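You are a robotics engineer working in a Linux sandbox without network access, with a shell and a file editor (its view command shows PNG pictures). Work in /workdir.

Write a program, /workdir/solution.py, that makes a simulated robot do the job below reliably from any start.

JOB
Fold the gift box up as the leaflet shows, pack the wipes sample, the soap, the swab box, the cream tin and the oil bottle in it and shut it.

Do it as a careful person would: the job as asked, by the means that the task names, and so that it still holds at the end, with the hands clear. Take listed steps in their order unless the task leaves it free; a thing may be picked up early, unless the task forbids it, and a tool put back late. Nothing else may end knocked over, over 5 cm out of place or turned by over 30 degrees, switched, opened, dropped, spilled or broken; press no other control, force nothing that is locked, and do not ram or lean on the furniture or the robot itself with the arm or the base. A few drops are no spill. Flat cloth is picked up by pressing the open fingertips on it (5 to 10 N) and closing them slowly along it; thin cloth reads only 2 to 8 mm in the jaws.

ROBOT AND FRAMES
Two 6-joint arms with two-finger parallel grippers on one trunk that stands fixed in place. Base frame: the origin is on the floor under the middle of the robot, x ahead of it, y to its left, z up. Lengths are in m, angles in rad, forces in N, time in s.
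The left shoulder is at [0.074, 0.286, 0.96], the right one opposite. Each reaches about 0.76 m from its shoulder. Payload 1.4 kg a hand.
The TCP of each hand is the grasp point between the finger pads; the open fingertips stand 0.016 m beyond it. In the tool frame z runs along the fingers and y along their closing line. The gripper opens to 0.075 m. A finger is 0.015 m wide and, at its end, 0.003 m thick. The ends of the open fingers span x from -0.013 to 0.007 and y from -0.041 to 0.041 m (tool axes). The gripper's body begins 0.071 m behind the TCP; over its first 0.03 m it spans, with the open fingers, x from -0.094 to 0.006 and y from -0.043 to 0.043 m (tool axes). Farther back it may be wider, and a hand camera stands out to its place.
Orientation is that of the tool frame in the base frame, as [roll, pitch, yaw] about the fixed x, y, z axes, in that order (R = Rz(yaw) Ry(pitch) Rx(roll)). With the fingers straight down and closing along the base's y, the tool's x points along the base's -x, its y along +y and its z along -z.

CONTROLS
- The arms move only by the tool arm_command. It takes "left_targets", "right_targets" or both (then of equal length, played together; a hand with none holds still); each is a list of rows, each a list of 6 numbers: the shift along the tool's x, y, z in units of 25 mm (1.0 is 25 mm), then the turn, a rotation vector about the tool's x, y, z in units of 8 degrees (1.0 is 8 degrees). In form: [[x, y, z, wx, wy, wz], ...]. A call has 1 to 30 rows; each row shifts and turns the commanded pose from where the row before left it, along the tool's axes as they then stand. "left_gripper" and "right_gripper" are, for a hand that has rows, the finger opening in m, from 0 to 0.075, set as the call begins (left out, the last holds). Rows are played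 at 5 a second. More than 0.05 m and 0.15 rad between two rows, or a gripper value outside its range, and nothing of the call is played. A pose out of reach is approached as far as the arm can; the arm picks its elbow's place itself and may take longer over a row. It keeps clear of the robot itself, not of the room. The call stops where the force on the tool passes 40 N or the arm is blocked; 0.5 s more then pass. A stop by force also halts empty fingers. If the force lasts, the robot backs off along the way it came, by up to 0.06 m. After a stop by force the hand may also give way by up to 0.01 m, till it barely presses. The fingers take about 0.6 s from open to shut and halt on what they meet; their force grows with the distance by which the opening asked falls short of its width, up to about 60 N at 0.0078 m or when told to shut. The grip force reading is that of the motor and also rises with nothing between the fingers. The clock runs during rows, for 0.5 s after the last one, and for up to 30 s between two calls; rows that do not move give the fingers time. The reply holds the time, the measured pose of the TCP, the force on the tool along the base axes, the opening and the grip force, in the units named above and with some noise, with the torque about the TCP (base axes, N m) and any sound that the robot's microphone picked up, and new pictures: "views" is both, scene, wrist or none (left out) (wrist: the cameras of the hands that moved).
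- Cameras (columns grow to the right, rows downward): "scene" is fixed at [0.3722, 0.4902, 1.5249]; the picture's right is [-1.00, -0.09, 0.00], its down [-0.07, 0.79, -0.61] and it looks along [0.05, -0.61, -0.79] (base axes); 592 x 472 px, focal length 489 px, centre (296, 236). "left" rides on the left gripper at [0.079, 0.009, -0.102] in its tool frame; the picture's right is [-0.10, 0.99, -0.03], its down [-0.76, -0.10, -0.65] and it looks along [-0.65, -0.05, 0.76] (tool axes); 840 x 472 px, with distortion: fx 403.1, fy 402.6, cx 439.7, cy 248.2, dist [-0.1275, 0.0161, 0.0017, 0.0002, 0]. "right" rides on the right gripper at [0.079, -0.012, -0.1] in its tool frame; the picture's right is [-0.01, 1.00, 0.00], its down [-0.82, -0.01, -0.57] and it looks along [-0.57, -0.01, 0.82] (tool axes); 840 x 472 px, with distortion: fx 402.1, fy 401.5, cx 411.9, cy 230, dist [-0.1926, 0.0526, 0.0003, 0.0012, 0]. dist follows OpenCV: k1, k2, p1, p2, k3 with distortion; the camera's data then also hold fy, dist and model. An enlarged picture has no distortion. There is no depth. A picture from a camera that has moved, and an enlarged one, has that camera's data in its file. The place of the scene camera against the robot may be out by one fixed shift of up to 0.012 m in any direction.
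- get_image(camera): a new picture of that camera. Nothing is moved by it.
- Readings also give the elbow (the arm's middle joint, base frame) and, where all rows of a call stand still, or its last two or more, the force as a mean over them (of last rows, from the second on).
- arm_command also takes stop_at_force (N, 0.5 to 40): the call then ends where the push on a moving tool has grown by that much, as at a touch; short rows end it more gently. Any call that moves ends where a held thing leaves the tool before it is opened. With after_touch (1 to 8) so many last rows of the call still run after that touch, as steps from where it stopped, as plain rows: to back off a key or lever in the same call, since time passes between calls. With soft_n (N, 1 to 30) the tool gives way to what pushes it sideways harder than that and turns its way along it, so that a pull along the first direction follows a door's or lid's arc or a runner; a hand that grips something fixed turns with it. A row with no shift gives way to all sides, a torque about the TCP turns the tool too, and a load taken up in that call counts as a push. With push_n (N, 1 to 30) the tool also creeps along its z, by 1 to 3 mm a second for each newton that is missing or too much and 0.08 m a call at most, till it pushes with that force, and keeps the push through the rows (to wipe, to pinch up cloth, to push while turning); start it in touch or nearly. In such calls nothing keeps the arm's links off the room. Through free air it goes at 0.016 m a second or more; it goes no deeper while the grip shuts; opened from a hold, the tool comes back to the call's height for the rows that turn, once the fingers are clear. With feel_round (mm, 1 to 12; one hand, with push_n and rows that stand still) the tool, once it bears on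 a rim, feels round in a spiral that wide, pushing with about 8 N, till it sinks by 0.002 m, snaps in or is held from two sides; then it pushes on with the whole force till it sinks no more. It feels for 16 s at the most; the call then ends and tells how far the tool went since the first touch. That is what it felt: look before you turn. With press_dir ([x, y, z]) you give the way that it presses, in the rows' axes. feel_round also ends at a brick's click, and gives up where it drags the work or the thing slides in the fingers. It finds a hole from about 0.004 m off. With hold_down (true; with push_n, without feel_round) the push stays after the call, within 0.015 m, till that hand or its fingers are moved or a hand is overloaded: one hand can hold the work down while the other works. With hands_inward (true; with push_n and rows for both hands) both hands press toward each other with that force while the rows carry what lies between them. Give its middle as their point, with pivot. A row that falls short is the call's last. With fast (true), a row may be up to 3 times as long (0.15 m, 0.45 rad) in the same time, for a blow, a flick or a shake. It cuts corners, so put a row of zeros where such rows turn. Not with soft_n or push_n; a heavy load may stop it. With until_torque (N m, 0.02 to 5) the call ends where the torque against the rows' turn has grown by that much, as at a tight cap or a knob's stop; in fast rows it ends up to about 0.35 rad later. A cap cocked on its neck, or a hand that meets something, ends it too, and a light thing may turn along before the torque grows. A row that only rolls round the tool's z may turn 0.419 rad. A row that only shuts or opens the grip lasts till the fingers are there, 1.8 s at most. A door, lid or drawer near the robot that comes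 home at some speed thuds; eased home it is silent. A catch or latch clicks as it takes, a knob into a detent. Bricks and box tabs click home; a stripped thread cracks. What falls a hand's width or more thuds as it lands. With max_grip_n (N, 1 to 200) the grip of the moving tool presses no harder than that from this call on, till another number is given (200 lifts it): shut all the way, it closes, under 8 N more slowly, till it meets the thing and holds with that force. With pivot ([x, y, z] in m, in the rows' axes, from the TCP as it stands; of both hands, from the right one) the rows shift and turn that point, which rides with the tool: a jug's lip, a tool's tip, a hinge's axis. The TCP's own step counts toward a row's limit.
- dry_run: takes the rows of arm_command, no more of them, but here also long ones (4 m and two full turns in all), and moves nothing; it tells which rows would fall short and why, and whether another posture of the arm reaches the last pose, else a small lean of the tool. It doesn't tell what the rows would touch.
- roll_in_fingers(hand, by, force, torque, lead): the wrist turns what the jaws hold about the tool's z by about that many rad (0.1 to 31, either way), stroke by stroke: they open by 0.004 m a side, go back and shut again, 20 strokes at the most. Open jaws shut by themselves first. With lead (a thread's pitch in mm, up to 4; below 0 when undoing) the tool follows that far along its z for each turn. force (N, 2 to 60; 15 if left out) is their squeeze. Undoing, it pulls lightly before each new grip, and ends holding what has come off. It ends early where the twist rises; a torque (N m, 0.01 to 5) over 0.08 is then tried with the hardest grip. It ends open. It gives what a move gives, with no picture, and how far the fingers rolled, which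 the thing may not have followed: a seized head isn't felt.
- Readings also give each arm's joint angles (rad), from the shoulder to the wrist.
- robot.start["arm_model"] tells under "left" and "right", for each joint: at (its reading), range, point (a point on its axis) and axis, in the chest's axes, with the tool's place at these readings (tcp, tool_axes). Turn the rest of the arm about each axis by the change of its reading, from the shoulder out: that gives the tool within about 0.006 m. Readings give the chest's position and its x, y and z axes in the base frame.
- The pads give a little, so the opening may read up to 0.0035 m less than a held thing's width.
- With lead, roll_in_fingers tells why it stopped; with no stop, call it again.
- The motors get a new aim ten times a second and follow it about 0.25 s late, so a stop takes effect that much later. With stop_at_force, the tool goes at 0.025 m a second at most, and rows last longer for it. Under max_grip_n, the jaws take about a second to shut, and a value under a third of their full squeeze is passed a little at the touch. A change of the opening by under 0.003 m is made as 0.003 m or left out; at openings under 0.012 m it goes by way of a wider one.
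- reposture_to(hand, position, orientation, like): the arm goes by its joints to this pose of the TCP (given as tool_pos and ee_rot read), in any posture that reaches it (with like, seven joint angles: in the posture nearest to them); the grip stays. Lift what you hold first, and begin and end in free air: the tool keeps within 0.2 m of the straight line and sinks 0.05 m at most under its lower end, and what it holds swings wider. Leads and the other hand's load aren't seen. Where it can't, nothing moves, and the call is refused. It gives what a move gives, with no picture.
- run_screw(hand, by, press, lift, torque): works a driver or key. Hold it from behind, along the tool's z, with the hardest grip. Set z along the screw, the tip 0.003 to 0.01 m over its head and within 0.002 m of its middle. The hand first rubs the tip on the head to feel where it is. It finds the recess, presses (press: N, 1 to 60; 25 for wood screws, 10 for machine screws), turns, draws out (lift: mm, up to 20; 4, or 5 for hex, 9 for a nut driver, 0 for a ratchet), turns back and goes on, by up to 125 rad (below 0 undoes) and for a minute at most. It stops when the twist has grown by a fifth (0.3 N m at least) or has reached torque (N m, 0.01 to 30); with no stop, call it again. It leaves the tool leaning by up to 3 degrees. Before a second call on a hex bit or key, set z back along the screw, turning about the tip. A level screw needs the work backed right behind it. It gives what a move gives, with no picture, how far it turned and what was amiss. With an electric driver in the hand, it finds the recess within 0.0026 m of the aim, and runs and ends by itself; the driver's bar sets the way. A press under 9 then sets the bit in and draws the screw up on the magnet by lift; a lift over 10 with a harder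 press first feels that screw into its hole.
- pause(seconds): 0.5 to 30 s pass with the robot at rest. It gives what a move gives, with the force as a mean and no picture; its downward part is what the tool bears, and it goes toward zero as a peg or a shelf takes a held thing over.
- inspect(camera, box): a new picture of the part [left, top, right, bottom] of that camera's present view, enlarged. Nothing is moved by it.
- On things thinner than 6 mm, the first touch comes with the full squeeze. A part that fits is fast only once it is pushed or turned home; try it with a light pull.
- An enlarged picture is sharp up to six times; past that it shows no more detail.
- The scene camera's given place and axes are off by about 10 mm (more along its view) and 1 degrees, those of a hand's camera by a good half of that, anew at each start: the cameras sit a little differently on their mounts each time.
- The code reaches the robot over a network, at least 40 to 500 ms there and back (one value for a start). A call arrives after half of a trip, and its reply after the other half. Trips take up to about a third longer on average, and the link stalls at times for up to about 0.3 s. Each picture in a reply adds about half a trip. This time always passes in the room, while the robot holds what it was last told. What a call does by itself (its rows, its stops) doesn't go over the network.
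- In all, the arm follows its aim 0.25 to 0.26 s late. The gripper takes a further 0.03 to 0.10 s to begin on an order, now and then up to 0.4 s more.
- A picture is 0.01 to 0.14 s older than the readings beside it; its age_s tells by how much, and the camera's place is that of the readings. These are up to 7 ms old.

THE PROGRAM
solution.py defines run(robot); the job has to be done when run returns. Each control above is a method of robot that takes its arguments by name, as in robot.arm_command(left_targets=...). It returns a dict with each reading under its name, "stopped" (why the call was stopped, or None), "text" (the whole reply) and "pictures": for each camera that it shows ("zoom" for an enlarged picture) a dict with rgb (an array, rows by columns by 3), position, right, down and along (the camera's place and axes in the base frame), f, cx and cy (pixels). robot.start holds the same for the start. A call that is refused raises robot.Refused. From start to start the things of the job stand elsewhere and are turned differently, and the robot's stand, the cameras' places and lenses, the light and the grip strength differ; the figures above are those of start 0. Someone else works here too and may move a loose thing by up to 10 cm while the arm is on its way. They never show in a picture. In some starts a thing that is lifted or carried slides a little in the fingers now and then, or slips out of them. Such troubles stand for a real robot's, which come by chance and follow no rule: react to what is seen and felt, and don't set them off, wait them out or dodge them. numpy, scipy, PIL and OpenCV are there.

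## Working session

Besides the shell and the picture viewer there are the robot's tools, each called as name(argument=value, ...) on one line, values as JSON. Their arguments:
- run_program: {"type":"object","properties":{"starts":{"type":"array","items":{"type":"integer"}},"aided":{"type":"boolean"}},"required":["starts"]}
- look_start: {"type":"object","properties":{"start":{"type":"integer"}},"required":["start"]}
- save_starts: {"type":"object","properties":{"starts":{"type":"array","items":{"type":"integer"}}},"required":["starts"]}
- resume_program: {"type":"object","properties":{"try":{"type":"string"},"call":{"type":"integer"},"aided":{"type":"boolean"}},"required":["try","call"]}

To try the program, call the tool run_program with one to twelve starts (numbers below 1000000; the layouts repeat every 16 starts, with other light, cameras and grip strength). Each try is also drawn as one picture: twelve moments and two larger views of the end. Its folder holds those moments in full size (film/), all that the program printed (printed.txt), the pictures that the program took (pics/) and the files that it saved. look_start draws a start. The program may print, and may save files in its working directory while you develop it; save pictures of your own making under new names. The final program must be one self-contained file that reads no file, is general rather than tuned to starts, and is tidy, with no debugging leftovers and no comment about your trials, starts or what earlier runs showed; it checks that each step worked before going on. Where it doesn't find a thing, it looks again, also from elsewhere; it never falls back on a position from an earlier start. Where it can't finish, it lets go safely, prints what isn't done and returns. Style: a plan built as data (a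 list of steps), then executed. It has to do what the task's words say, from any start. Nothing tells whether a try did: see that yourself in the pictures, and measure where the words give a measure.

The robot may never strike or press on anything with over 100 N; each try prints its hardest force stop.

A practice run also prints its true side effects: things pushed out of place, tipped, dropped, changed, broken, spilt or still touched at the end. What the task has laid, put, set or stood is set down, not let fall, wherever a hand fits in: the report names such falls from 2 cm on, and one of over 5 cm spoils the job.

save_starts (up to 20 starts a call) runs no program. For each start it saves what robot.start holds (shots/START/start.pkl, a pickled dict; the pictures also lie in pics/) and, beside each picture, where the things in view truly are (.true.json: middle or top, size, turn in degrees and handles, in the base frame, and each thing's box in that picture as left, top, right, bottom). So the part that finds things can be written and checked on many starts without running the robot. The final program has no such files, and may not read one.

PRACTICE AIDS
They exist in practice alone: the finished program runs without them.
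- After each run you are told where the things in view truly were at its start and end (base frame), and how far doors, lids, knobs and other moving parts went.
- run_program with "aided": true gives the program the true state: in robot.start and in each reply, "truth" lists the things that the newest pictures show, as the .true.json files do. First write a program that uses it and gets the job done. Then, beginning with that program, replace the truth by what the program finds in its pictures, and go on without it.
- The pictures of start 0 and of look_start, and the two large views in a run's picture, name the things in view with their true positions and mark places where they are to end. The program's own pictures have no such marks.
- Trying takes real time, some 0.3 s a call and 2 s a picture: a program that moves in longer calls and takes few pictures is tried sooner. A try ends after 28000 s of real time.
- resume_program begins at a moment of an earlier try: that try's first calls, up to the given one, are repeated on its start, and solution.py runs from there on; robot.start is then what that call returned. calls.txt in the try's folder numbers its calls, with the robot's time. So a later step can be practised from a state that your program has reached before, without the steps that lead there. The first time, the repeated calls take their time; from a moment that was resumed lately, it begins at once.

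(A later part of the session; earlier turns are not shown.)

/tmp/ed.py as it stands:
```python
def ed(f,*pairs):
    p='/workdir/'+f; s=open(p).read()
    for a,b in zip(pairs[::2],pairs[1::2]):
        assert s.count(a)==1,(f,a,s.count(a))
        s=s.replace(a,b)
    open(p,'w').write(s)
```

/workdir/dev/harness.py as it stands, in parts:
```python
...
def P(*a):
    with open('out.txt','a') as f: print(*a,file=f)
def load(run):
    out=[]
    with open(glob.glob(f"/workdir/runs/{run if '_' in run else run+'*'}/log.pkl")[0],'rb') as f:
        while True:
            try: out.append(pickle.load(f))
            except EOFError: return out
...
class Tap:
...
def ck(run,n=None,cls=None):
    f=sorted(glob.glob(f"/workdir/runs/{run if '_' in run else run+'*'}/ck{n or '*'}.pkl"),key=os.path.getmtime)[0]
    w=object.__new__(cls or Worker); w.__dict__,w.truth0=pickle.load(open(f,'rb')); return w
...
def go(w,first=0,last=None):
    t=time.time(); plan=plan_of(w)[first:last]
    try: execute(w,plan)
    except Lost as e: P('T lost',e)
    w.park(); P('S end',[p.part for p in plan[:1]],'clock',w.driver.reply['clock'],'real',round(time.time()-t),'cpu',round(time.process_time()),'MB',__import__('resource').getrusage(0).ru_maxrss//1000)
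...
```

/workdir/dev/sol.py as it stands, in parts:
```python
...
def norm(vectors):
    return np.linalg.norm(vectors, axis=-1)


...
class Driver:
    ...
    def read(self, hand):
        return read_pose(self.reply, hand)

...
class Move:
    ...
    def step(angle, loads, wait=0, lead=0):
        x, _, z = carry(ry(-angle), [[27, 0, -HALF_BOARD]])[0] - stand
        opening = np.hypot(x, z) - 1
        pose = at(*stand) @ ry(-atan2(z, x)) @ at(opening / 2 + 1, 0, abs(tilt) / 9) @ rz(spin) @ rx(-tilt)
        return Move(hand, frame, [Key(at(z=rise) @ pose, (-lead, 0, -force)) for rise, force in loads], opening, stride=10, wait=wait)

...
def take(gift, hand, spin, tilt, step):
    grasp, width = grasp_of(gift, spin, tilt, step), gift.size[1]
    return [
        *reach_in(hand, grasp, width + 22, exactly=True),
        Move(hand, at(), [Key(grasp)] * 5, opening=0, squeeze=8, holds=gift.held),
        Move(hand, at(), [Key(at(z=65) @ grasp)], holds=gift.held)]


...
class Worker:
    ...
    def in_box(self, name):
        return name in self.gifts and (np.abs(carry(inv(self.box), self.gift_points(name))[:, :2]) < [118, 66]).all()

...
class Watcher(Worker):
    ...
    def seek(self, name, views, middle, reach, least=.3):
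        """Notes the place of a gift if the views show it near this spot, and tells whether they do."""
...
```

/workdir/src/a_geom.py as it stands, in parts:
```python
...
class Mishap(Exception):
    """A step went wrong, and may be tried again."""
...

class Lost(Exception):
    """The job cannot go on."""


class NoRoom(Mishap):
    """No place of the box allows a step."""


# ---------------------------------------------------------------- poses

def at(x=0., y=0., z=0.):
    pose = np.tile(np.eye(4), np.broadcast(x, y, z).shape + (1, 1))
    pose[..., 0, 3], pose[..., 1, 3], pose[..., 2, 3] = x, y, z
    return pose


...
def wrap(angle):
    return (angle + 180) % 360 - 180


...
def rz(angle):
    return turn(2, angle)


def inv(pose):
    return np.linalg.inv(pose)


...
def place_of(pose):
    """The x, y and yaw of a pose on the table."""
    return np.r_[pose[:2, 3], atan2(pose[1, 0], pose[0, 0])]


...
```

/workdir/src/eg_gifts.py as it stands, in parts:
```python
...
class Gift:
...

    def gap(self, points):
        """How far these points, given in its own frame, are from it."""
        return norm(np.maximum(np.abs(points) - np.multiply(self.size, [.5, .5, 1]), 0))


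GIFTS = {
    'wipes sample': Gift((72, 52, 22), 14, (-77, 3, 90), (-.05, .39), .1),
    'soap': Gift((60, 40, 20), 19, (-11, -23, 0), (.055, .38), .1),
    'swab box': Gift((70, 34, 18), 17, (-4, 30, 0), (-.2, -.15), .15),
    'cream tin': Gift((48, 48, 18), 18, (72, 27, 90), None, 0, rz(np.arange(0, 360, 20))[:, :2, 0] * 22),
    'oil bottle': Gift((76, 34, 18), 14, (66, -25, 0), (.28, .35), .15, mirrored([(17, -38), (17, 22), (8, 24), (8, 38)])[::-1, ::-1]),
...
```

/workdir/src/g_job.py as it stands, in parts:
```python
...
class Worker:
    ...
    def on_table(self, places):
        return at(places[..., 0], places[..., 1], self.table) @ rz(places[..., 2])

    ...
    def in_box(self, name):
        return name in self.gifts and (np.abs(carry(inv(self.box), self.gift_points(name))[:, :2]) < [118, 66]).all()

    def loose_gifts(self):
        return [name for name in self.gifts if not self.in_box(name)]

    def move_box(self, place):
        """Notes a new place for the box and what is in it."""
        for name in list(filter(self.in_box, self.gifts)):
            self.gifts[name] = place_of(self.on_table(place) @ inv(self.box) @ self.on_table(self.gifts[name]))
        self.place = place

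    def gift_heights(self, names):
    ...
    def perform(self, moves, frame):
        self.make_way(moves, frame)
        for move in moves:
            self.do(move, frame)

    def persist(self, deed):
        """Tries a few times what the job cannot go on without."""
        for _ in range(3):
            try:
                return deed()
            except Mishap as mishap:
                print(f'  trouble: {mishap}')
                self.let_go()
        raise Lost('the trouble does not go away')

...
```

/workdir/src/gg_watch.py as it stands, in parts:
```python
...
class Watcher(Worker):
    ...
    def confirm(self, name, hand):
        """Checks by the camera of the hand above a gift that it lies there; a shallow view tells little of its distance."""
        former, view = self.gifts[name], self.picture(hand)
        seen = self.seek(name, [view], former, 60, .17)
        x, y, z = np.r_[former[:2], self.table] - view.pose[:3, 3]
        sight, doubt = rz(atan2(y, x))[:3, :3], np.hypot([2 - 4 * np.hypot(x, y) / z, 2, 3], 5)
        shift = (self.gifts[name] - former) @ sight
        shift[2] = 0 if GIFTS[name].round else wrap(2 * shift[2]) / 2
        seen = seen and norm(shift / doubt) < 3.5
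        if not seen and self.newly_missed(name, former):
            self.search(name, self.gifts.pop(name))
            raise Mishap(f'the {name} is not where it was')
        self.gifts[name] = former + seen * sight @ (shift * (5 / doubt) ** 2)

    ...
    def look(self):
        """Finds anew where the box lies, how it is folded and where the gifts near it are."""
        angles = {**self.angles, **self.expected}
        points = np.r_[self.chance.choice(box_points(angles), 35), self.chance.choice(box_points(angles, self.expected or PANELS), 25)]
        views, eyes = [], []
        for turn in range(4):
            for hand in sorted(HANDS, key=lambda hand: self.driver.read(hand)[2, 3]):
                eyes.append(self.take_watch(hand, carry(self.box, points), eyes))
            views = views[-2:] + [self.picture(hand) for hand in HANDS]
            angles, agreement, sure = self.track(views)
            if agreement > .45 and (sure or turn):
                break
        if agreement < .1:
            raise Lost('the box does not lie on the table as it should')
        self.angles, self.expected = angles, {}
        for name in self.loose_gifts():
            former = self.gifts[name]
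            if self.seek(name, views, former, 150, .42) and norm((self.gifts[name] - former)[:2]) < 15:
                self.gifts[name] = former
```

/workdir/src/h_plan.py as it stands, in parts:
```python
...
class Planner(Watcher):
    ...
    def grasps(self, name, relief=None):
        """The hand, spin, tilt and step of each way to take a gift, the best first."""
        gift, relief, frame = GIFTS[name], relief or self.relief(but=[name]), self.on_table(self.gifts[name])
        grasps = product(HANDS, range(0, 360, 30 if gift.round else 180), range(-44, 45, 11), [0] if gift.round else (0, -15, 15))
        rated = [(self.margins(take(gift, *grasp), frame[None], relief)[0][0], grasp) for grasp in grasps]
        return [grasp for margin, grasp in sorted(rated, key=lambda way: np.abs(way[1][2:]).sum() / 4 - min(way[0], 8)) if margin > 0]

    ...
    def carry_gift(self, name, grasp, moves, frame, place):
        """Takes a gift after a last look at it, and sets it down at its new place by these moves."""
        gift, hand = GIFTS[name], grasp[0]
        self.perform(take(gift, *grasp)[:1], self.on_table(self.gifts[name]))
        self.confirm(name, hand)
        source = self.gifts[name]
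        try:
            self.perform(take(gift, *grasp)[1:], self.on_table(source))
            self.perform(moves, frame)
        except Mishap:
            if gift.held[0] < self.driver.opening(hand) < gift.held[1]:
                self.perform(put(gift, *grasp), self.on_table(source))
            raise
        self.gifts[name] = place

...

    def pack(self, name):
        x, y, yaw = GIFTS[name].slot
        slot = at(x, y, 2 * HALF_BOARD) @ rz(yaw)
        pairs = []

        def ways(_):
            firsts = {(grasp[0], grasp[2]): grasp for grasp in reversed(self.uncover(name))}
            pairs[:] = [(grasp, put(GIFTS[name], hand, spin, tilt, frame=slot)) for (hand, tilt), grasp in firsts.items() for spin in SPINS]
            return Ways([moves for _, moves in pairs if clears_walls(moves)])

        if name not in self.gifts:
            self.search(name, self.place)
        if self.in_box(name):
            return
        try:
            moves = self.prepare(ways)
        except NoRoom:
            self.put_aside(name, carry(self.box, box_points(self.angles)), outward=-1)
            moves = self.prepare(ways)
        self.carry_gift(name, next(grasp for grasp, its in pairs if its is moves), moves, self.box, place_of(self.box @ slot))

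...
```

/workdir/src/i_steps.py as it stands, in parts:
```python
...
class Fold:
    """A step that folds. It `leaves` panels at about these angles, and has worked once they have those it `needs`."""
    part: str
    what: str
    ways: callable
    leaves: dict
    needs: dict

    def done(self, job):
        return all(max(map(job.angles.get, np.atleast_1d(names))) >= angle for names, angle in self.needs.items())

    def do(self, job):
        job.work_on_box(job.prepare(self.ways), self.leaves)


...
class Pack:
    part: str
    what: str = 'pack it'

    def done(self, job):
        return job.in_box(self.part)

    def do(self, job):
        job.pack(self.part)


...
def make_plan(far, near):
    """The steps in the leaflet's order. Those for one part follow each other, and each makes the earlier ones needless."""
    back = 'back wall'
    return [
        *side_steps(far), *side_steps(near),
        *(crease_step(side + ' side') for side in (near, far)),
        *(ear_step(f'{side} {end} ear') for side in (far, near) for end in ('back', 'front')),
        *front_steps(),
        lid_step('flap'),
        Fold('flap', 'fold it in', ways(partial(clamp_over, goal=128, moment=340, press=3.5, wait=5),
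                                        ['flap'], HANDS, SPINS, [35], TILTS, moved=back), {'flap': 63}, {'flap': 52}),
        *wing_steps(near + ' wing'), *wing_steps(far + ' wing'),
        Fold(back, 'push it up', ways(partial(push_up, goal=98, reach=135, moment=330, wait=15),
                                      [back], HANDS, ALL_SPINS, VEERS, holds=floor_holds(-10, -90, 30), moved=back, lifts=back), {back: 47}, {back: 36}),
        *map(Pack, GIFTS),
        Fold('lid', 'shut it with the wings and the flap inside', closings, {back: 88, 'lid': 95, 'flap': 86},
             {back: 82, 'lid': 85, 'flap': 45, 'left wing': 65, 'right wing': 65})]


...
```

```bash
cd /workdir && ls runs | tail -3 && grep -n "2.8 + abs(tilt)\|exactly=True),$\|8 + 3 \* len" src/*.py | cut -c1-160; cat solution.py; cat dev/giftmatch.py | head -30
```

```text
086_start58
086_start62
086_start67
src/f_ops.py:114:        pose = at(z=5 * ramp(angle, 16)) @ ry(-angle) @ at(23.3, 0, 2.8 + abs(tilt) / 20 + out) @ rz(spin) @ rx(-tilt)
src/f_ops.py:297:        Move(hand, at(), keys[-1:], exactly=True),
src/f_ops.py:314:        move([key(10)] * 3, exactly=True),
src/f_ops.py:348:        move([key(-55, 58, wide, 46)] * 3, stride=20, exactly=True),
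src/f_ops.py:401:        *reach_in(hand, grasp, width + 22, exactly=True),
src/i_steps.py:74:        Fold(wall, 'bend its top over', ways(partial(clamp_over, goal=136, moment=370, press=14, wait=16, depth=2, squeeze=36, exactly=True),
src/i_steps.py:89:        Fold(wing, 'start its fold', ways(partial(clamp_over, goal=108, moment=220, press=1, wait=3, depth=5, exactly=True),
src/i_steps.py:134:        for _ in range(8 + 3 * len(steps)):
import sys; sys.path.insert(0,'/workdir/dev')
from harness import *
def run(robot):
    w=Dev(Tap(robot)); w.persist(w.survey); go(w)
import sys; sys.path.insert(0,'/workdir/dev')
from harness import *
M=[]; old=sol.spot_gift
def spy(*a,**k): r=old(*a,**k); M.append(r[1]); return r
sol.spot_gift=spy
for run in sorted(sum((glob.glob('runs/'+g) for g in sys.argv[1:]),[])):
    w=ck(run[5:],None,Dev); M[:]=[]; w.map_table(); T=w.truth0
    print(run[5:],*[f"{n[:4]} {m:.2f} {norm(w.gifts[n][:2]-(w.fix@at(*np.array(T[n]['centre'][:2])*1000))[:2,3]):.0f}" if n in w.gifts else n+' NONE' for n,m in zip(sorted(GIFTS,key=lambda n:GIFTS[n].tint is None),M[1::2])])
```

```bash
cd /workdir && cat > dev/packseen.py <<'E'
"""packseen GLOB..: how well the look after each pack step shows the gifts that lie in the box"""
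import sys; sys.path.insert(0,'/workdir/dev')
from harness import *
old=sol.spot_gift; got=[]
def spy(*a,**k):
    r=old(*a,**k); got.append(r); return r
sol.spot_gift=spy
for d in sorted(sum((glob.glob('/workdir/runs/'+g) for g in sys.argv[1:]),[])):
    run=os.path.basename(d); t=open(d+'/out.txt').read()
    ends={int(m[1]):m[2] for m in re.finditer(r'S \d+-(\d+) (.*) pack \S+ [^F\n]*\n',t)}
    out=[]
    with open(d+'/looks.pkl','rb') as f:
        while True:
            try: rec=pickle.load(f)
            except EOFError: break
            if rec['n'] in ends:
                w=ck(run,rec['n'],Dev); name=ends[rec['n']]; a=w.gifts[name]
                w.seek(name,rec['views'],a,150,.0); p,m=got[-1]
                out.append(f'{name[:4]} {m:.2f} d{norm((p-a)[:2]):.0f}{"" if w.in_box(name) else " OUT"}')
    print(run,' | '.join(out))
E
python3 dev/packseen.py '086_*' '084_*'
```

```text
084_start105 wipe 0.51 d8 | soap 0.64 d5 | swab 0.72 d2 | crea 0.60 d4 | oil  0.54 d2
084_start42 wipe 0.56 d3 | soap 0.62 d4 | swab 0.66 d2 | crea 0.74 d5 | oil  0.55 d2
084_start43 wipe 0.65 d2 | soap 0.44 d0 | swab 0.69 d2 | crea 0.80 d5 | oil  0.67 d6
084_start49 wipe 0.49 d4 | soap 0.51 d4 | swab 0.77 d5 | crea 0.80 d7 | oil  0.54 d2
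084_start51 wipe 0.60 d5 | soap 0.27 d8 | swab 0.43 d13 | crea 0.67 d3 | oil  0.57 d3
084_start61 wipe 0.64 d8 | soap 0.64 d2 | swab 0.68 d4 | crea 0.81 d5 | oil  0.62 d5
084_start64 wipe 0.67 d0 | soap 0.70 d2 | swab 0.74 d2 | crea 0.76 d5 | oil  0.59 d7
084_start68 
086_start50 wipe 0.68 d11 | soap 0.77 d2 | swab 0.76 d3 | crea 0.71 d2 | oil  0.22 d90
086_start53 wipe 0.70 d3 | soap 0.84 d2 | swab 0.59 d3 | crea 0.74 d3 | oil  0.65 d6
086_start54 wipe 0.64 d4 | soap 0.68 d7 | swab 0.74 d0 | crea 0.71 d4 | oil  0.60 d9
086_start55 wipe 0.50 d4 | soap 0.58 d2 | swab 0.68 d6 | crea 0.75 d2 | oil  0.70 d4
086_start56 wipe 0.47 d4 | soap 0.68 d2 | swab 0.68 d2 | crea 0.78 d5 | oil  0.59 d5
086_start58 wipe 0.63 d6 | soap 0.61 d6 | swab 0.67 d2 | crea 0.18 d101 | oil  0.59 d7
086_start62 wipe 0.63 d2 | soap 0.73 d6 | swab 0.67 d4 | crea 0.74 d4 | oil  0.72 d7
086_start67 wipe 0.56 d5 | soap 0.57 d6 | swab 0.67 d5 | crea 0.65 d4 | oil  0.17 d133 OUT
```

```bash
cd /workdir && cat > /tmp/e4.py <<'E'
import sys; sys.path.insert(0,'/workdir/dev')
from ed import ed
ed('src/a_geom.py','''class Lost(Exception):
    """The job cannot go on."""


class NoRoom(Mishap):
    """No place of the box allows a step."""
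''','''class NoRoom(Mishap):
    """No place of the box allows a step."""


class Lost(Exception):
    """The job cannot go on."""


# A fit fails with one of the latter two where a picture shows nothing of use.
TROUBLES = Mishap, ValueError, cv2.error
''')
ed('src/g_job.py','< [118, 66]).all()','< [128, 72]).all()','            except Mishap as mishap:','            except TROUBLES as mishap:')
ed('src/gg_watch.py','''        for name in self.loose_gifts():
            former = self.gifts[name]
''','''        for name, former in list(self.gifts.items()):
''','''        shift = (self.gifts[name] - former) @ sight
        shift[2] = 0 if GIFTS[name].round else wrap(2 * shift[2]) / 2
''','''        shift = GIFTS[name].shift(former, self.gifts[name]) @ sight
''','where the gifts near it are','where the gifts in and near it are')
ed('src/eg_gifts.py','''    def gap(self, points):''','''    def shift(self, start, end):
        """The change of x, y and yaw between two of its places, but for turns that make no difference."""
        x, y, yaw = np.subtract(end, start)
        return np.array([x, y, 0 if self.round else wrap(2 * yaw) / 2])

    def gap(self, points):''')
ed('src/h_plan.py','        except Mishap as mishap:','        except TROUBLES as mishap:',
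'''        """Takes a gift after a last look at it, and sets it down at its new place by these moves."""''',
'''        """Takes a gift after a last look at it, sets it down by these moves and sees that it lies at its new place."""''',
'''        self.gifts[name] = place
''','''        self.gifts[name] = place
        self.confirm(name, hand)
''',
'''    def pack(self, name):''','''    def packed(self, name):
        """Whether a gift lies in the box: in its slot, or else where no hand can take it."""
        if not self.in_box(name):
            return False
        off = GIFTS[name].shift(GIFTS[name].slot, place_of(inv(self.box) @ self.on_table(self.gifts[name])))
        return norm(off) < 25 or not self.grasps(name)

    def pack(self, name):''','''        if self.in_box(name):
            return
''','''        if self.packed(name):
            return
''')
ed('src/i_steps.py','return job.in_box(self.part)','return job.packed(self.part)',
"    what: str = 'pack it'","    what: str",
'        *map(Pack, GIFTS),',"        *(Pack(name, what) for what in ('pack it', 'put it back in its slot') for name in GIFTS),")
E
python3 /tmp/e4.py && dev/build && cat > dev/fault.py <<'E'
"""full job; on some starts one gift is first left at a wrong place in the box, as after a slip"""
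import sys; sys.path.insert(0,'/workdir/dev')
from harness import *
class Faulty(Dev):
    fault=None
    def carry_gift(s,name,grasp,moves,frame,place):
        if s.fault and name==s.fault[0] and np.allclose(frame,s.box):
            D=s.fault[1]; s.fault=None; source=s.gifts[name]; x,y,_=GIFTS[name].slot; D=at(x+D[0],y+D[1])@rz(D[2])@at(-x,-y)
            P('T fault injected',name)
            s.perform(take(GIFTS[name],*grasp),s.on_table(source)); s.perform(moves,frame@D); raise Mishap('injected')
        super().carry_gift(name,grasp,moves,frame,place)
def run(robot):
    w=Faulty(Tap(robot)); w.persist(w.survey)
    w.fault=[None,('soap',(55,18,15)),None,('wipes sample',(60,0,-20))][int(w.place[0]*10)%4]
    go(w)
E
cp dev/fault.py solution.py; timeout 500 python3 dev/mock.py 086_start67 2>&1 | tail -5
```

```text
086_start67[304,140,-73]|rs cre[276,-109]|rs|rs|ls>[357,140,-80]|ls|ls|left |right|rbe>[341,182,-67]|rfe|lbe>[359,131,-58]|lfe>[498,135,2] soa[401,-184]|fw|fw wip[259,-11]|fw>[395,127,-28]|fw>[434,106,6]|flap|flap|lw>[482,83,0]|lw|rw>[477,62,52]|rw|bw>[516,26,32] oil[504,372]|wipes|soap|swab |cream>[463,31,62]|oil b|lid>[446,-9,42]None 86s 336
```

run_program(starts=[59,60,63,65,66,69,71,72], aided=true)

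```text
start 59: the program ran to its end; ended at 2298 s after 935 calls; force stops 0; side effects: none; picture: runs/087_start59/film.png
truly, at the start (base frame, m): gift box middle [0.465, 0.118, 0.747], turned 4.0 degrees; wipes sample middle [0.37, -0.156, 0.756], turned -147.0 degrees; gift box inside top [0.465, 0.12, 0.748], turned 4.0 degrees; soap middle [0.539, -0.197, 0.755], turned 61.0 degrees; swab box middle [0.269, -0.135, 0.754], turned -178.0 degrees; cream tin middle [0.5, -0.087, 0.754], turned 157.0 degrees; oil bottle middle [0.271, 0.061, 0.754], turned -46.0 degrees; gift box left side middle [0.322, 0.107, 0.747], turned to -0.0 degrees (shut 90.0, open 0.0); gift box left back ear middle [0.315, 0.193, 0.747], turned to 0.0 degrees (shut 90.0, open 0.0); gift box left front ear middle [0.329, 0.018, 0.747], turned to -0.0 degrees (shut 90.0, open 0.0); gift box left lid wing middle [0.319, 0.278, 0.747], turned to 0.0 degrees (shut 90.0, open 0.0); gift box back wall middle [0.459, 0.204, 0.747], turned to -0.0 degrees (shut 90.0, open 0.0); gift box front wall middle [0.472, 0.031, 0.747], turned to -0.1 degrees (shut 90.0, open 0.0); gift box lid middle [0.452, 0.286, 0.747], turned to 0.1 degrees (shut 90.0, open 0.0); gift box wall top middle [0.474, 0.006, 0.747], turned to 0.0 degrees (shut 90.0, open 0.0); gift box inner wall middle [0.476, -0.02, 0.747], turned to 0.0 degrees (shut 90.0, open 0.0)
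truly, at the end (base frame, m): gift box middle [0.332, 0.028, 0.747], turned -19.0 degrees
truly, parts that move: gift box left side turns from 90 (shut) to 0 (open) degrees: -0 at the start, -0.1 to 132.4 on the way, 89.1 at the end; gift box left back ear turns from 90 (shut) to 0 (open) degrees: 0 at the start, -0.9 to 155 on the way, 89.5 at the end; gift box left front ear turns from 90 (shut) to 0 (open) degrees: -0 at the start, -0 to 152.2 on the way, 89.6 at the end; gift box left lid wing turns from 90 (shut) to 0 (open) degrees: 0 at the start, 0 to 159.1 on the way, 93.7 at the end; gift box back wall turns from 90 (shut) to 0 (open) degrees: -0 at the start, -0.5 to 90.7 on the way, 87.4 at the end; gift box front wall turns from 90 (shut) to 0 (open) degrees: -0.1 at the start, -4 to 90.6 on the way, 89.3 at the end; gift box lid turns from 90 (shut) to 0 (open) degrees: 0.1 at the start, -0.5 to 95.1 on the way, 95.1 at the end; gift box wall top turns from 90 (shut) to 0 (open) degrees: 0 at the start, 0 to 98 on the way, 88.1 at the end

start 60: the program ran to its end; ended at 2288 s after 890 calls; force stops 0; side effects: none; picture: runs/087_start60/film.png
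truly, at the start (base frame, m): gift box middle [0.418, 0.302, 0.751], turned -73.0 degrees; wipes sample middle [0.454, -0.078, 0.76], turned 75.0 degrees; gift box inside top [0.42, 0.302, 0.752], turned -73.0 degrees; soap middle [0.464, 0.017, 0.759], turned 16.0 degrees; swab box middle [0.276, -0.136, 0.758], turned -108.0 degrees; cream tin middle [0.353, -0.214, 0.758], turned -71.0 degrees; oil bottle middle [0.36, 0.036, 0.758], turned 110.0 degrees; gift box wall top middle [0.31, 0.268, 0.751], turned to 0.0 degrees (shut 90.0, open 0.0); gift box inner wall middle [0.286, 0.26, 0.751], turned to 0.0 degrees (shut 90.0, open 0.0); gift box front wall middle [0.335, 0.276, 0.751], turned to -0.1 degrees (shut 90.0, open 0.0); gift box right front ear middle [0.376, 0.138, 0.751], turned to -0.0 degrees (shut 90.0, open 0.0); gift box right side middle [0.461, 0.164, 0.751], turned to -0.0 degrees (shut 90.0, open 0.0); gift box left front ear middle [0.29, 0.412, 0.751], turned to -0.0 degrees (shut 90.0, open 0.0); gift box back wall middle [0.501, 0.328, 0.751], turned to -0.0 degrees (shut 90.0, open 0.0); gift box left side middle [0.375, 0.439, 0.751], turned to -0.0 degrees (shut 90.0, open 0.0); gift box right back ear middle [0.543, 0.19, 0.751], turned to 0.0 degrees (shut 90.0, open 0.0)
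truly, at the end (base frame, m): gift box middle [0.355, 0.168, 0.751], turned -156.0 degrees; gift box inside top [0.356, 0.166, 0.752], turned -156.0 degrees; tub nozzle middle [0.233, 0.561, 0.762], turned -141.0 degrees; wipes roll middle [0.299, 0.63, 0.791], turned -97.0 degrees; tub nozzle middle [0.361, 0.538, 0.762], turned -65.0 degrees; wipes roll middle [0.377, 0.708, 0.791], turned -92.0 degrees; gift box wall top middle [0.33, 0.223, 0.796], turned to 87.3 degrees (shut 90.0, open 0.0); gift box front wall middle [0.329, 0.226, 0.774], turned to 89.3 degrees (shut 90.0, open 0.0); gift box inner wall middle [0.332, 0.22, 0.774], turned to 91.8 degrees (shut 90.0, open 0.0); wipes roll middle [0.449, 0.718, 0.791], turned -130.0 degrees; gift box lid flap middle [0.333, 0.216, 0.771], turned to 83.8 degrees (shut 90.0, open 0.0); tub nozzle middle [0.49, 0.632, 0.762], turned -62.0 degrees; gift box lid middle [0.358, 0.161, 0.793], turned to 95.8 degrees (shut 90.0, open 0.0); gift box right side middle [0.244, 0.118, 0.774], turned to 89.8 degrees (shut 90.0, open 0.0)
truly, parts that move: gift box wall top turns from 90 (shut) to 0 (open) degrees: 0 at the start, 0 to 97.3 on the way, 87.3 at the end; gift box inner wall turns from 90 (shut) to 0 (open) degrees: 0 at the start, 0 to 108.6 on the way, 91.8 at the end; gift box front wall turns from 90 (shut) to 0 (open) degrees: -0.1 at the start, -0.1 to 90.6 on the way, 89.3 at the end; gift box right front ear turns from 90 (shut) to 0 (open) degrees: -0 at the start, -1.9 to 155.6 on the way, 89.6 at the end; gift box right side turns from 90 (shut) to 0 (open) degrees: -0 at the start, -0.1 to 132.2 on the way, 89.8 at the end; gift box left front ear turns from 90 (shut) to 0 (open) degrees: -0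 at the start, -0.5 to 151.3 on the way, 89.6 at the end; gift box back wall turns from 90 (shut) to 0 (open) degrees: -0 at the start, -3.9 to 90.7 on the way, 87.4 at the end; gift box left side turns from 90 (shut) to 0 (open) degrees: -0 at the start, -0.1 to 132.3 on the way, 89.1 at the end

start 63: the program ran to its end; ended at 2381 s after 1025 calls; force stops 0; side effects: none; picture: runs/087_start63/film.png
truly, at the start (base frame, m): gift box middle [0.504, 0.162, 0.745], turned -27.0 degrees; wipes sample middle [0.599, -0.13, 0.754], turned 57.0 degrees; gift box inside top [0.505, 0.163, 0.746], turned -27.0 degrees; soap middle [0.446, -0.121, 0.753], turned 105.0 degrees; swab box middle [0.428, -0.211, 0.752], turned 97.0 degrees; cream tin middle [0.283, -0.092, 0.752], turned -160.0 degrees; oil bottle middle [0.389, -0.02, 0.752], turned 103.0 degrees; gift box left front ear middle [0.335, 0.147, 0.745], turned to -0.0 degrees (shut 90.0, open 0.0); gift box inner wall middle [0.441, 0.039, 0.745], turned to 0.0 degrees (shut 90.0, open 0.0); gift box left side middle [0.375, 0.227, 0.745], turned to -0.0 degrees (shut 90.0, open 0.0); gift box wall top middle [0.453, 0.061, 0.745], turned to 0.0 degrees (shut 90.0, open 0.0); gift box front wall middle [0.465, 0.084, 0.745], turned to -0.1 degrees (shut 90.0, open 0.0); gift box right front ear middle [0.592, 0.017, 0.745], turned to -0.0 degrees (shut 90.0, open 0.0); gift box left back ear middle [0.414, 0.304, 0.745], turned to 0.0 degrees (shut 90.0, open 0.0); gift box back wall middle [0.543, 0.239, 0.745], turned to -0.0 degrees (shut 90.0, open 0.0); gift box right side middle [0.632, 0.096, 0.745], turned to -0.0 degrees (shut 90.0, open 0.0)
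truly, at the end (base frame, m): gift box middle [0.333, 0.005, 0.745], turned -22.0 degrees; tub nozzle middle [0.452, 0.49, 0.756], turned -100.0 degrees
truly, parts that move: gift box left front ear turns from 90 (shut) to 0 (open) degrees: -0 at the start, -1 to 150.1 on the way, 89.6 at the end; gift box inner wall turns from 90 (shut) to 0 (open) degrees: 0 at the start, 0 to 110.9 on the way, 91.8 at the end; gift box left side turns from 90 (shut) to 0 (open) degrees: -0 at the start, -0.1 to 132.4 on the way, 89.8 at the end; gift box wall top turns from 90 (shut) to 0 (open) degrees: 0 at the start, 0 to 98.4 on the way, 87.3 at the end; gift box front wall turns from 90 (shut) to 0 (open) degrees: -0.1 at the start, -0.1 to 92.3 on the way, 89.3 at the end; gift box right front ear turns from 90 (shut) to 0 (open) degrees: -0 at the start, -1 to 155.1 on the way, 89.6 at the end; gift box left back ear turns from 90 (shut) to 0 (open) degrees: 0 at the start, 0 to 157.3 on the way, 89.4 at the end; gift box back wall turns from 90 (shut) to 0 (open) degrees: -0 at the start, -4.7 to 90.7 on the way, 87.4 at the end

start 65: the program ran to its end; ended at 3063 s after 1482 calls; force stops 0; side effects: gb cream on the floor; picture: runs/087_start65/film.png
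truly, at the start (base frame, m): gift box middle [0.449, 0.17, 0.732], turned -23.0 degrees; wipes sample middle [0.367, -0.203, 0.741], turned -87.0 degrees; gift box inside top [0.45, 0.171, 0.734], turned -23.0 degrees; soap middle [0.557, -0.069, 0.74], turned 163.0 degrees; swab box middle [0.33, -0.033, 0.739], turned -72.0 degrees; cream tin middle [0.298, -0.2, 0.739], turned -76.0 degrees; oil bottle middle [0.434, -0.13, 0.739], turned 99.0 degrees; gift box left front ear middle [0.282, 0.144, 0.732], turned to -0.0 degrees (shut 90.0, open 0.0); gift box wall top middle [0.405, 0.066, 0.732], turned to 0.0 degrees (shut 90.0, open 0.0); gift box front wall middle [0.415, 0.09, 0.732], turned to -0.1 degrees (shut 90.0, open 0.0); gift box inner wall middle [0.395, 0.043, 0.732], turned to 0.0 degrees (shut 90.0, open 0.0); gift box left side middle [0.316, 0.226, 0.732], turned to -0.0 degrees (shut 90.0, open 0.0); gift box left back ear middle [0.35, 0.305, 0.732], turned to 0.0 degrees (shut 90.0, open 0.0); gift box back wall middle [0.483, 0.25, 0.732], turned to -0.0 degrees (shut 90.0, open 0.0); gift box right front ear middle [0.547, 0.031, 0.732], turned to -0.0 degrees (shut 90.0, open 0.0); gift box right side middle [0.582, 0.113, 0.732], turned to -0.0 degrees (shut 90.0, open 0.0)
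truly, at the end (base frame, m): gift box middle [0.35, 0.118, 0.732], turned 177.0 degrees; wipes sample middle [0.425, 0.107, 0.744], turned -93.0 degrees; gift box inside top [0.35, 0.116, 0.733], turned 177.0 degrees; soap middle [0.357, 0.137, 0.743], turned 176.0 degrees; swab box middle [0.355, 0.087, 0.742], turned -4.0 degrees; oil bottle middle [0.507, -0.242, 0.739], turned 17.0 degrees; gift box wall top middle [0.354, 0.178, 0.777], turned to 87.2 degrees (shut 90.0, open 0.0); gift box front wall middle [0.354, 0.182, 0.755], turned to 89.3 degrees (shut 90.0, open 0.0); gift box inner wall middle [0.353, 0.175, 0.755], turned to 91.9 degrees (shut 90.0, open 0.0)
truly, parts that move: gift box left front ear turns from 90 (shut) to 0 (open) degrees: -0 at the start, -1.6 to 149.5 on the way, 89.6 at the end; gift box wall top turns from 90 (shut) to 0 (open) degrees: 0 at the start, 0 to 98.6 on the way, 87.2 at the end; gift box front wall turns from 90 (shut) to 0 (open) degrees: -0.1 at the start, -0.1 to 91.5 on the way, 89.3 at the end; gift box inner wall turns from 90 (shut) to 0 (open) degrees: 0 at the start, -0.2 to 111.1 on the way, 91.9 at the end; gift box left side turns from 90 (shut) to 0 (open) degrees: -0 at the start, -0.1 to 132.5 on the way, 89.4 at the end; gift box left back ear turns from 90 (shut) to 0 (open) degrees: 0 at the start, 0 to 157.8 on the way, 93.9 at the end; gift box back wall turns from 90 (shut) to 0 (open) degrees: -0 at the start, -5.4 to 90.7 on the way, 39.5 at the end; gift box right front ear turns from 90 (shut) to 0 (open) degrees: -0 at the start, -1.1 to 153.5 on the way, 89.6 at the end

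start 66: the program ran to its end; ended at 2132 s after 901 calls; force stops 0; side effects: none; picture: runs/087_start66/film.png
truly, at the start (base frame, m): gift box middle [0.367, 0.252, 0.733], turned -23.0 degrees; wipes sample middle [0.339, 0.049, 0.743], turned -179.0 degrees; gift box inside top [0.368, 0.254, 0.735], turned -23.0 degrees; soap middle [0.25, -0.024, 0.742], turned 168.0 degrees; swab box middle [0.387, -0.071, 0.741], turned 21.0 degrees; cream tin middle [0.508, -0.006, 0.741], turned 115.0 degrees; oil bottle middle [0.303, -0.094, 0.741], turned 102.0 degrees; gift box front wall middle [0.333, 0.173, 0.733], turned to -0.1 degrees (shut 90.0, open 0.0); gift box wall top middle [0.323, 0.149, 0.733], turned to 0.0 degrees (shut 90.0, open 0.0); gift box inner wall middle [0.313, 0.125, 0.733], turned to 0.0 degrees (shut 90.0, open 0.0); gift box left side middle [0.235, 0.309, 0.733], turned to -0.0 degrees (shut 90.0, open 0.0); gift box back wall middle [0.401, 0.332, 0.733], turned to -0.0 degrees (shut 90.0, open 0.0); gift box left back ear middle [0.269, 0.388, 0.733], turned to 0.0 degrees (shut 90.0, open 0.0); gift box right side middle [0.5, 0.196, 0.733], turned to -0.0 degrees (shut 90.0, open 0.0); gift box right front ear middle [0.465, 0.114, 0.733], turned to -0.0 degrees (shut 90.0, open 0.0); gift box lid middle [0.433, 0.407, 0.733], turned to 0.1 degrees (shut 90.0, open 0.0)
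truly, at the end (base frame, m): tub nozzle middle [0.178, 0.666, 0.745], turned -46.0 degrees; tub nozzle middle [0.329, 0.662, 0.745], turned -125.0 degrees; wipes roll middle [0.227, 0.795, 0.773], turned -99.0 degrees; wipes roll middle [0.366, 0.809, 0.773], turned -34.0 degrees; tub nozzle middle [0.467, 0.683, 0.745], turned -143.0 degrees; wipes roll middle [0.442, 0.759, 0.773], turned -71.0 degrees
truly, parts that move: gift box front wall turns from 90 (shut) to 0 (open) degrees: -0.1 at the start, -3.4 to 90.6 on the way, 89.3 at the end; gift box wall top turns from 90 (shut) to 0 (open) degrees: 0 at the start, 0 to 97.7 on the way, 87.2 at the end; gift box inner wall turns from 90 (shut) to 0 (open) degrees: 0 at the start, -0.1 to 111 on the way, 91.9 at the end; gift box left side turns from 90 (shut) to 0 (open) degrees: -0 at the start, -0 to 132.1 on the way, 89 at the end; gift box back wall turns from 90 (shut) to 0 (open) degrees: -0 at the start, -3.5 to 90.7 on the way, 87.4 at the end; gift box left back ear turns from 90 (shut) to 0 (open) degrees: 0 at the start, 0 to 157.5 on the way, 89.4 at the end; gift box right side turns from 90 (shut) to 0 (open) degrees: -0 at the start, -0.1 to 131.9 on the way, 89.8 at the end; gift box right front ear turns from 90 (shut) to 0 (open) degrees: -0 at the start, -0 to 153.5 on the way, 89.6 at the end

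start 69: the program ran to its end; ended at 2471 s after 1008 calls; force stops 0; side effects: none; picture: runs/087_start69/film.png
truly, at the start (base frame, m): gift box middle [0.394, 0.336, 0.742], turned -9.0 degrees; wipes sample middle [0.413, -0.049, 0.751], turned -55.0 degrees; gift box inside top [0.394, 0.337, 0.743], turned -9.0 degrees; soap middle [0.509, -0.054, 0.75], turned -83.0 degrees; swab box middle [0.396, 0.087, 0.749], turned 14.0 degrees; cream tin middle [0.468, -0.131, 0.749], turned 13.0 degrees; oil bottle middle [0.253, -0.049, 0.749], turned 116.0 degrees; gift box inner wall middle [0.372, 0.2, 0.742], turned to 0.0 degrees (shut 90.0, open 0.0); gift box left front ear middle [0.237, 0.27, 0.742], turned to -0.0 degrees (shut 90.0, open 0.0); gift box wall top middle [0.376, 0.225, 0.742], turned to 0.0 degrees (shut 90.0, open 0.0); gift box front wall middle [0.38, 0.25, 0.742], turned to -0.1 degrees (shut 90.0, open 0.0); gift box left side middle [0.251, 0.358, 0.742], turned to -0.0 degrees (shut 90.0, open 0.0); gift box right front ear middle [0.522, 0.225, 0.742], turned to -0.0 degrees (shut 90.0, open 0.0); gift box left back ear middle [0.265, 0.443, 0.742], turned to 0.0 degrees (shut 90.0, open 0.0); gift box back wall middle [0.407, 0.421, 0.742], turned to -0.0 degrees (shut 90.0, open 0.0); gift box right side middle [0.536, 0.313, 0.742], turned to -0.0 degrees (shut 90.0, open 0.0)
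truly, at the end (base frame, m): gift box middle [0.357, 0.142, 0.742], turned -176.0 degrees; gift box inside top [0.357, 0.14, 0.743], turned -176.0 degrees; tub nozzle middle [0.28, 0.604, 0.753], turned -126.0 degrees; tub nozzle middle [0.425, 0.661, 0.753], turned -33.0 degrees; gift box wall top middle [0.353, 0.203, 0.787], turned to 88.6 degrees (shut 90.0, open 0.0); gift box front wall middle [0.353, 0.206, 0.765], turned to 89.3 degrees (shut 90.0, open 0.0); gift box inner wall middle [0.353, 0.199, 0.765], turned to 90.5 degrees (shut 90.0, open 0.0); gift box lid flap middle [0.354, 0.194, 0.762], turned to 83.8 degrees (shut 90.0, open 0.0); gift box right side middle [0.236, 0.134, 0.765], turned to 89.8 degrees (shut 90.0, open 0.0); gift box right lid wing middle [0.242, 0.129, 0.767], turned to 96.1 degrees (shut 90.0, open 0.0); tub nozzle middle [0.534, 0.647, 0.753], turned -128.0 degrees
truly, parts that move: gift box inner wall turns from 90 (shut) to 0 (open) degrees: 0 at the start, 0 to 108.4 on the way, 90.5 at the end; gift box left front ear turns from 90 (shut) to 0 (open) degrees: -0 at the start, -1.5 to 151.5 on the way, 89.6 at the end; gift box wall top turns from 90 (shut) to 0 (open) degrees: 0 at the start, 0 to 97.8 on the way, 88.6 at the end; gift box front wall turns from 90 (shut) to 0 (open) degrees: -0.1 at the start, -3 to 89.9 on the way, 89.3 at the end; gift box left side turns from 90 (shut) to 0 (open) degrees: -0 at the start, -0.1 to 132.1 on the way, 89.9 at the end; gift box right front ear turns from 90 (shut) to 0 (open) degrees: -0 at the start, -0 to 154.2 on the way, 89.6 at the end; gift box left back ear turns from 90 (shut) to 0 (open) degrees: 0 at the start, 0 to 157.1 on the way, 89.4 at the end; gift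 box back wall turns from 90 (shut) to 0 (open) degrees: -0 at the start, -3.6 to 90.7 on the way, 87.4 at the end

start 71: the program ran to its end; ended at 2216 s after 834 calls; force stops 0; side effects: none; picture: runs/087_start71/film.png
truly, at the start (base frame, m): gift box middle [0.452, 0.218, 0.734], turned -97.0 degrees; wipes sample middle [0.459, -0.239, 0.744], turned -92.0 degrees; gift box inside top [0.454, 0.218, 0.736], turned -97.0 degrees; soap middle [0.592, -0.1, 0.743], turned -77.0 degrees; swab box middle [0.286, -0.206, 0.742], turned 82.0 degrees; cream tin middle [0.323, -0.095, 0.742], turned 174.0 degrees; oil bottle middle [0.348, -0.021, 0.742], turned 66.0 degrees; gift box front wall middle [0.366, 0.228, 0.734], turned to -0.1 degrees (shut 90.0, open 0.0); gift box wall top middle [0.34, 0.231, 0.734], turned to 0.0 degrees (shut 90.0, open 0.0); gift box inner wall middle [0.315, 0.234, 0.734], turned to 0.0 degrees (shut 90.0, open 0.0); gift box right front ear middle [0.347, 0.085, 0.734], turned to -0.0 degrees (shut 90.0, open 0.0); gift box right side middle [0.435, 0.075, 0.734], turned to -0.0 degrees (shut 90.0, open 0.0); gift box back wall middle [0.538, 0.208, 0.734], turned to -0.0 degrees (shut 90.0, open 0.0); gift box right back ear middle [0.521, 0.065, 0.734], turned to 0.0 degrees (shut 90.0, open 0.0); gift box left front ear middle [0.38, 0.371, 0.734], turned to -0.0 degrees (shut 90.0, open 0.0); gift box left side middle [0.469, 0.361, 0.734], turned to -0.0 degrees (shut 90.0, open 0.0)
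truly, at the end (base frame, m): gift box middle [0.345, 0.084, 0.734], turned -154.0 degrees; gift box inside top [0.345, 0.083, 0.736], turned -154.0 degrees; tub nozzle middle [0.348, 0.517, 0.746], turned -61.0 degrees; wipes roll middle [0.383, 0.591, 0.774], turned -48.0 degrees; wipes roll middle [0.507, 0.596, 0.774], turned -79.0 degrees; tub nozzle middle [0.53, 0.526, 0.746], turned -96.0 degrees; gift box wall top middle [0.317, 0.139, 0.779], turned to 87.3 degrees (shut 90.0, open 0.0)
truly, parts that move: gift box front wall turns from 90 (shut) to 0 (open) degrees: -0.1 at the start, -0.1 to 92.4 on the way, 89.3 at the end; gift box wall top turns from 90 (shut) to 0 (open) degrees: 0 at the start, 0 to 98.2 on the way, 87.3 at the end; gift box inner wall turns from 90 (shut) to 0 (open) degrees: 0 at the start, 0 to 110.9 on the way, 91.8 at the end; gift box right front ear turns from 90 (shut) to 0 (open) degrees: -0 at the start, -2.3 to 153.2 on the way, 89.6 at the end; gift box right side turns from 90 (shut) to 0 (open) degrees: -0 at the start, -0 to 131.7 on the way, 89.8 at the end; gift box back wall turns from 90 (shut) to 0 (open) degrees: -0 at the start, -3.7 to 90.7 on the way, 87.4 at the end; gift box right back ear turns from 90 (shut) to 0 (open) degrees: 0 at the start, 0 to 158.4 on the way, 89.4 at the end; gift box left front ear turns from 90 (shut) to 0 (open) degrees: -0 at the start, -1 to 151.9 on the way, 89.6 at the end

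start 72: the program ran to its end; ended at 2350 s after 1032 calls; force stops 0; side effects: none; picture: runs/087_start72/film.png
truly, at the start (base frame, m): gift box middle [0.485, 0.191, 0.748], turned 108.0 degrees; wipes sample middle [0.638, -0.014, 0.757], turned 174.0 degrees; gift box inside top [0.484, 0.19, 0.749], turned 108.0 degrees; soap middle [0.504, -0.229, 0.756], turned 45.0 degrees; swab box middle [0.553, -0.115, 0.755], turned 104.0 degrees; cream tin middle [0.461, -0.123, 0.755], turned -162.0 degrees; oil bottle middle [0.354, -0.14, 0.755], turned 111.0 degrees; gift box lid middle [0.325, 0.139, 0.748], turned to 0.1 degrees (shut 90.0, open 0.0); gift box lid flap middle [0.252, 0.116, 0.748], turned to -0.0 degrees (shut 90.0, open 0.0); gift box back wall middle [0.403, 0.164, 0.748], turned to -0.0 degrees (shut 90.0, open 0.0); gift box left lid wing middle [0.363, 0.011, 0.748], turned to 0.0 degrees (shut 90.0, open 0.0); gift box right lid wing middle [0.282, 0.266, 0.748], turned to 0.0 degrees (shut 90.0, open 0.0); gift box left back ear middle [0.447, 0.027, 0.748], turned to 0.0 degrees (shut 90.0, open 0.0); gift box right back ear middle [0.359, 0.301, 0.748], turned to 0.0 degrees (shut 90.0, open 0.0); gift box left side middle [0.529, 0.053, 0.748], turned to -0.0 degrees (shut 90.0, open 0.0); gift box right side middle [0.441, 0.328, 0.748], turned to -0.0 degrees (shut 90.0, open 0.0)
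truly, at the end (base frame, m): gift box middle [0.379, 0.069, 0.748], turned -9.0 degrees; gift box inside top [0.379, 0.071, 0.749], turned -9.0 degrees
truly, parts that move: gift box lid turns from 90 (shut) to 0 (open) degrees: 0.1 at the start, -0.7 to 95.7 on the way, 95.7 at the end; gift box lid flap turns from 90 (shut) to 0 (open) degrees: -0 at the start, -0 to 108.1 on the way, 83.8 at the end; gift box back wall turns from 90 (shut) to 0 (open) degrees: -0 at the start, -0.6 to 90.7 on the way, 87.4 at the end; gift box left lid wing turns from 90 (shut) to 0 (open) degrees: 0 at the start, 0 to 157.1 on the way, 91.9 at the end; gift box right lid wing turns from 90 (shut) to 0 (open) degrees: 0 at the start, 0 to 163 on the way, 95.8 at the end; gift box left back ear turns from 90 (shut) to 0 (open) degrees: 0 at the start, -0.7 to 156 on the way, 89.4 at the end; gift box right back ear turns from 90 (shut) to 0 (open) degrees: 0 at the start, -1.3 to 156.7 on the way, 89.4 at the end; gift box left side turns from 90 (shut) to 0 (open) degrees: -0 at the start, -0 to 132.1 on the way, 89.7 at the end
```

```bash
cd /workdir; grep "^T\|FAILED\|^S end\| put " runs/087*/out.txt | cut -c6-170; python3 dev/snaps2.py 087 | sed 's/ .*\(|[^|]*|[^|]*|[^|]*\)$/ \1/'
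```

```text
087_start59/out.txt:T fault injected soap
087_start59/out.txt:T   trouble: injected
087_start59/out.txt:S 761-779 soap pack [343,41,-34]  FAILED
087_start59/out.txt:T   trouble: the soap is not where it was
087_start59/out.txt:S 779-799 soap pack [344,42,-34] rs=94 FAILED
087_start59/out.txt:S end [] clock 2298.2 real 2472 cpu 272 MB 298
087_start60/out.txt:S end [] clock 2287.6 real 2349 cpu 226 MB 303
087_start63/out.txt:S 550-600 fw tuck [405,26,10] fw=90 wt=115 iw=65 ls=91 rs=91 rfe=89 FAILED
087_start63/out.txt:T fault injected soap
087_start63/out.txt:T   trouble: injected
087_start63/out.txt:S 851-869 soap pack [352,26,-28]  FAILED
087_start63/out.txt:T   trouble: the soap is not where it was
087_start63/out.txt:S 869-892 soap pack [352,26,-28]  FAILED
087_start63/out.txt:S end [] clock 2381.2 real 2623 cpu 282 MB 307
087_start65/out.txt:T   trouble: the cream tin is not where it was
087_start65/out.txt:S 297-314 ls stand [361,-48,-52]  FAILED
087_start65/out.txt:T   trouble: the fingers do not hold what they should
087_start65/out.txt:S 314-331 ls stand [366,-43,-52]  FAILED
087_start65/out.txt:T   trouble: the fingers do not hold what they should
087_start65/out.txt:S 331-348 ls stand [367,-41,-52]  FAILED
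087_start65/out.txt:T   trouble: the fingers do not hold what they should
087_start65/out.txt:S 348-369 ls stand [366,-40,-52]  FAILED
087_start65/out.txt:T   trouble: the fingers do not hold what they should
087_start65/out.txt:S 369-386 ls stand [368,-42,-52]  FAILED
087_start65/out.txt:T   trouble: the fingers do not hold what they should
087_start65/out.txt:S 386-400 ls stand [367,-41,-52]  FAILED
087_start65/out.txt:T   trouble: the fingers do not hold what they should
087_start65/out.txt:S 400-414 ls stand [368,-42,-52]  FAILED
087_start65/out.txt:T   trouble: the fingers do not hold what they should
087_start65/out.txt:S 414-430 ls stand [368,-42,-52]  FAILED
087_start65/out.txt:T   trouble: the fingers do not hold what they should
087_start65/out.txt:S 430-447 ls stand [367,-42,-52]  FAILED
087_start65/out.txt:T   trouble: the fingers do not hold what they should
087_start65/out.txt:S 447-464 ls stand [365,-42,-52]  FAILED
087_start65/out.txt:T   trouble: the fingers do not hold what they should
087_start65/out.txt:S 464-479 ls stand [369,-41,-52]  FAILED
087_start65/out.txt:T   trouble: the fingers do not hold what they should
087_start65/out.txt:S 479-494 ls stand [367,-40,-52]  FAILED
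087_start65/out.txt:T   trouble: the fingers do not hold what they should
087_start65/out.txt:S 494-509 ls stand [366,-41,-52]  FAILED
087_start65/out.txt:T   trouble: the wipes sample cannot be got at
087_start65/out.txt:S 1053-1094 wipes sample pack [367,254,-175]  FAILED
087_start65/out.txt:T   trouble: the wipes sample cannot be got at
087_start65/out.txt:S 1094-1135 wipes sample pack [368,255,-175]  FAILED
087_start65/out.txt:T   trouble: the wipes sample cannot be got at
087_start65/out.txt:S 1135-1176 wipes sample pack [366,254,-175]  FAILED
087_start65/out.txt:T   trouble: the cream tin is not to be found
087_start65/out.txt:S 1176-1254 wipes sample pack [366,256,-175]  FAILED
087_start65/out.txt:T fault injected wipes sample
087_start65/out.txt:T   trouble: injected
087_start65/out.txt:S 1254-1289 wipes sample pack [348,112,176]  FAILED
087_start65/out.txt:T   trouble: the wipes sample is not where it was
087_start65/out.txt:S 1289-1314 wipes sample pack [348,112,176]  FAILED
087_start65/out.txt:T   trouble: the cream tin cannot be got at
087_start65/out.txt:S 1373-1418 cream tin pack [346,117,176]  FAILED
087_start65/out.txt:T   trouble: the cream tin cannot be got at
087_start65/out.txt:S 1418-1424 cream tin pack [346,117,176]  FAILED
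087_start65/out.txt:T   trouble: the cream tin cannot be got at
087_start65/out.txt:S 1424-1430 cream tin pack [349,119,176]  FAILED
087_start65/out.txt:T   trouble: the cream tin cannot be got at
087_start65/out.txt:S 1430-1436 cream tin pack [346,117,176]  FAILED
087_start65/out.txt:T   trouble: the cream tin cannot be got at
087_start65/out.txt:S 1436-1442 cream tin pack [344,116,176]  FAILED
087_start65/out.txt:T   trouble: the cream tin cannot be got at
087_start65/out.txt:S 1442-1448 cream tin pack [347,116,176] rs=95 FAILED
087_start65/out.txt:T   trouble: the cream tin cannot be got at
087_start65/out.txt:S 1448-1454 cream tin pack [346,116,176] rs=91 FAILED
087_start65/out.txt:T   trouble: the cream tin cannot be got at
087_start65/out.txt:S 1454-1460 cream tin pack [345,116,176]  FAILED
087_start65/out.txt:T   trouble: the cream tin cannot be got at
087_start65/out.txt:S 1460-1466 cream tin pack [344,115,176]  FAILED
087_start65/out.txt:T   trouble: the cream tin cannot be got at
087_start65/out.txt:S 1466-1472 cream tin pack [348,116,176]  FAILED
087_start65/out.txt:T   trouble: the cream tin cannot be got at
087_start65/out.txt:S 1472-1478 cream tin pack [347,115,176]  FAILED
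087_start65/out.txt:T lost the step does not work
087_start65/out.txt:S end ['cream tin'] clock 3063.3 real 3255 cpu 469 MB 332
087_start66/out.txt:S end [] clock 2132.0 real 2317 cpu 258 MB 297
087_start69/out.txt:T   trouble: the soap is not where it was
087_start69/out.txt:S 694-738 bw push [308,259,-138] rs=95 FAILED
087_start69/out.txt:T fault injected soap
087_start69/out.txt:T   trouble: injected
087_start69/out.txt:S 801-824 soap pack [311,264,-138]  FAILED
087_start69/out.txt:T   trouble: the soap is not where it was
087_start69/out.txt:S 824-856 soap pack [312,263,-138]  FAILED
087_start69/out.txt:S end [] clock 2470.6 real 2573 cpu 277 MB 301
087_start71/out.txt:S end [] clock 2215.6 real 2303 cpu 234 MB 306
087_start72/out.txt:T   trouble: the wipes sample is not where it was
087_start72/out.txt:S 778-818 wipes sample pack [500,139,8]  FAILED
087_start72/out.txt:T fault injected wipes sample
087_start72/out.txt:T   trouble: injected
087_start72/out.txt:S 818-838 wipes sample pack [498,139,8]  FAILED
087_start72/out.txt:S end [] clock 2349.7 real 2548 cpu 301 MB 304
87_59 | 16N 0.7 i17 | 17N 3.1 i23 | 11N 18.6 i44 
87_60 | 17N 1.7 i18 | 18N 4.9 i26 | 11N 28.5 i61 
87_63 | 19N 3.3 i22 | 13N 5.0 i27 | 11N 30.2 i51 
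87_69 | 13N 3.4 i22 | 13N 8.1 i32 | 7N 28.2 i54 
87_71 | 16N 2.8 i23 | 12N 5.6 i30 | 8N 18.0 i44 
87_72 | 19N 2.2 i21 | 19N 6.3 i32 | 8N 20.7 i42 
```

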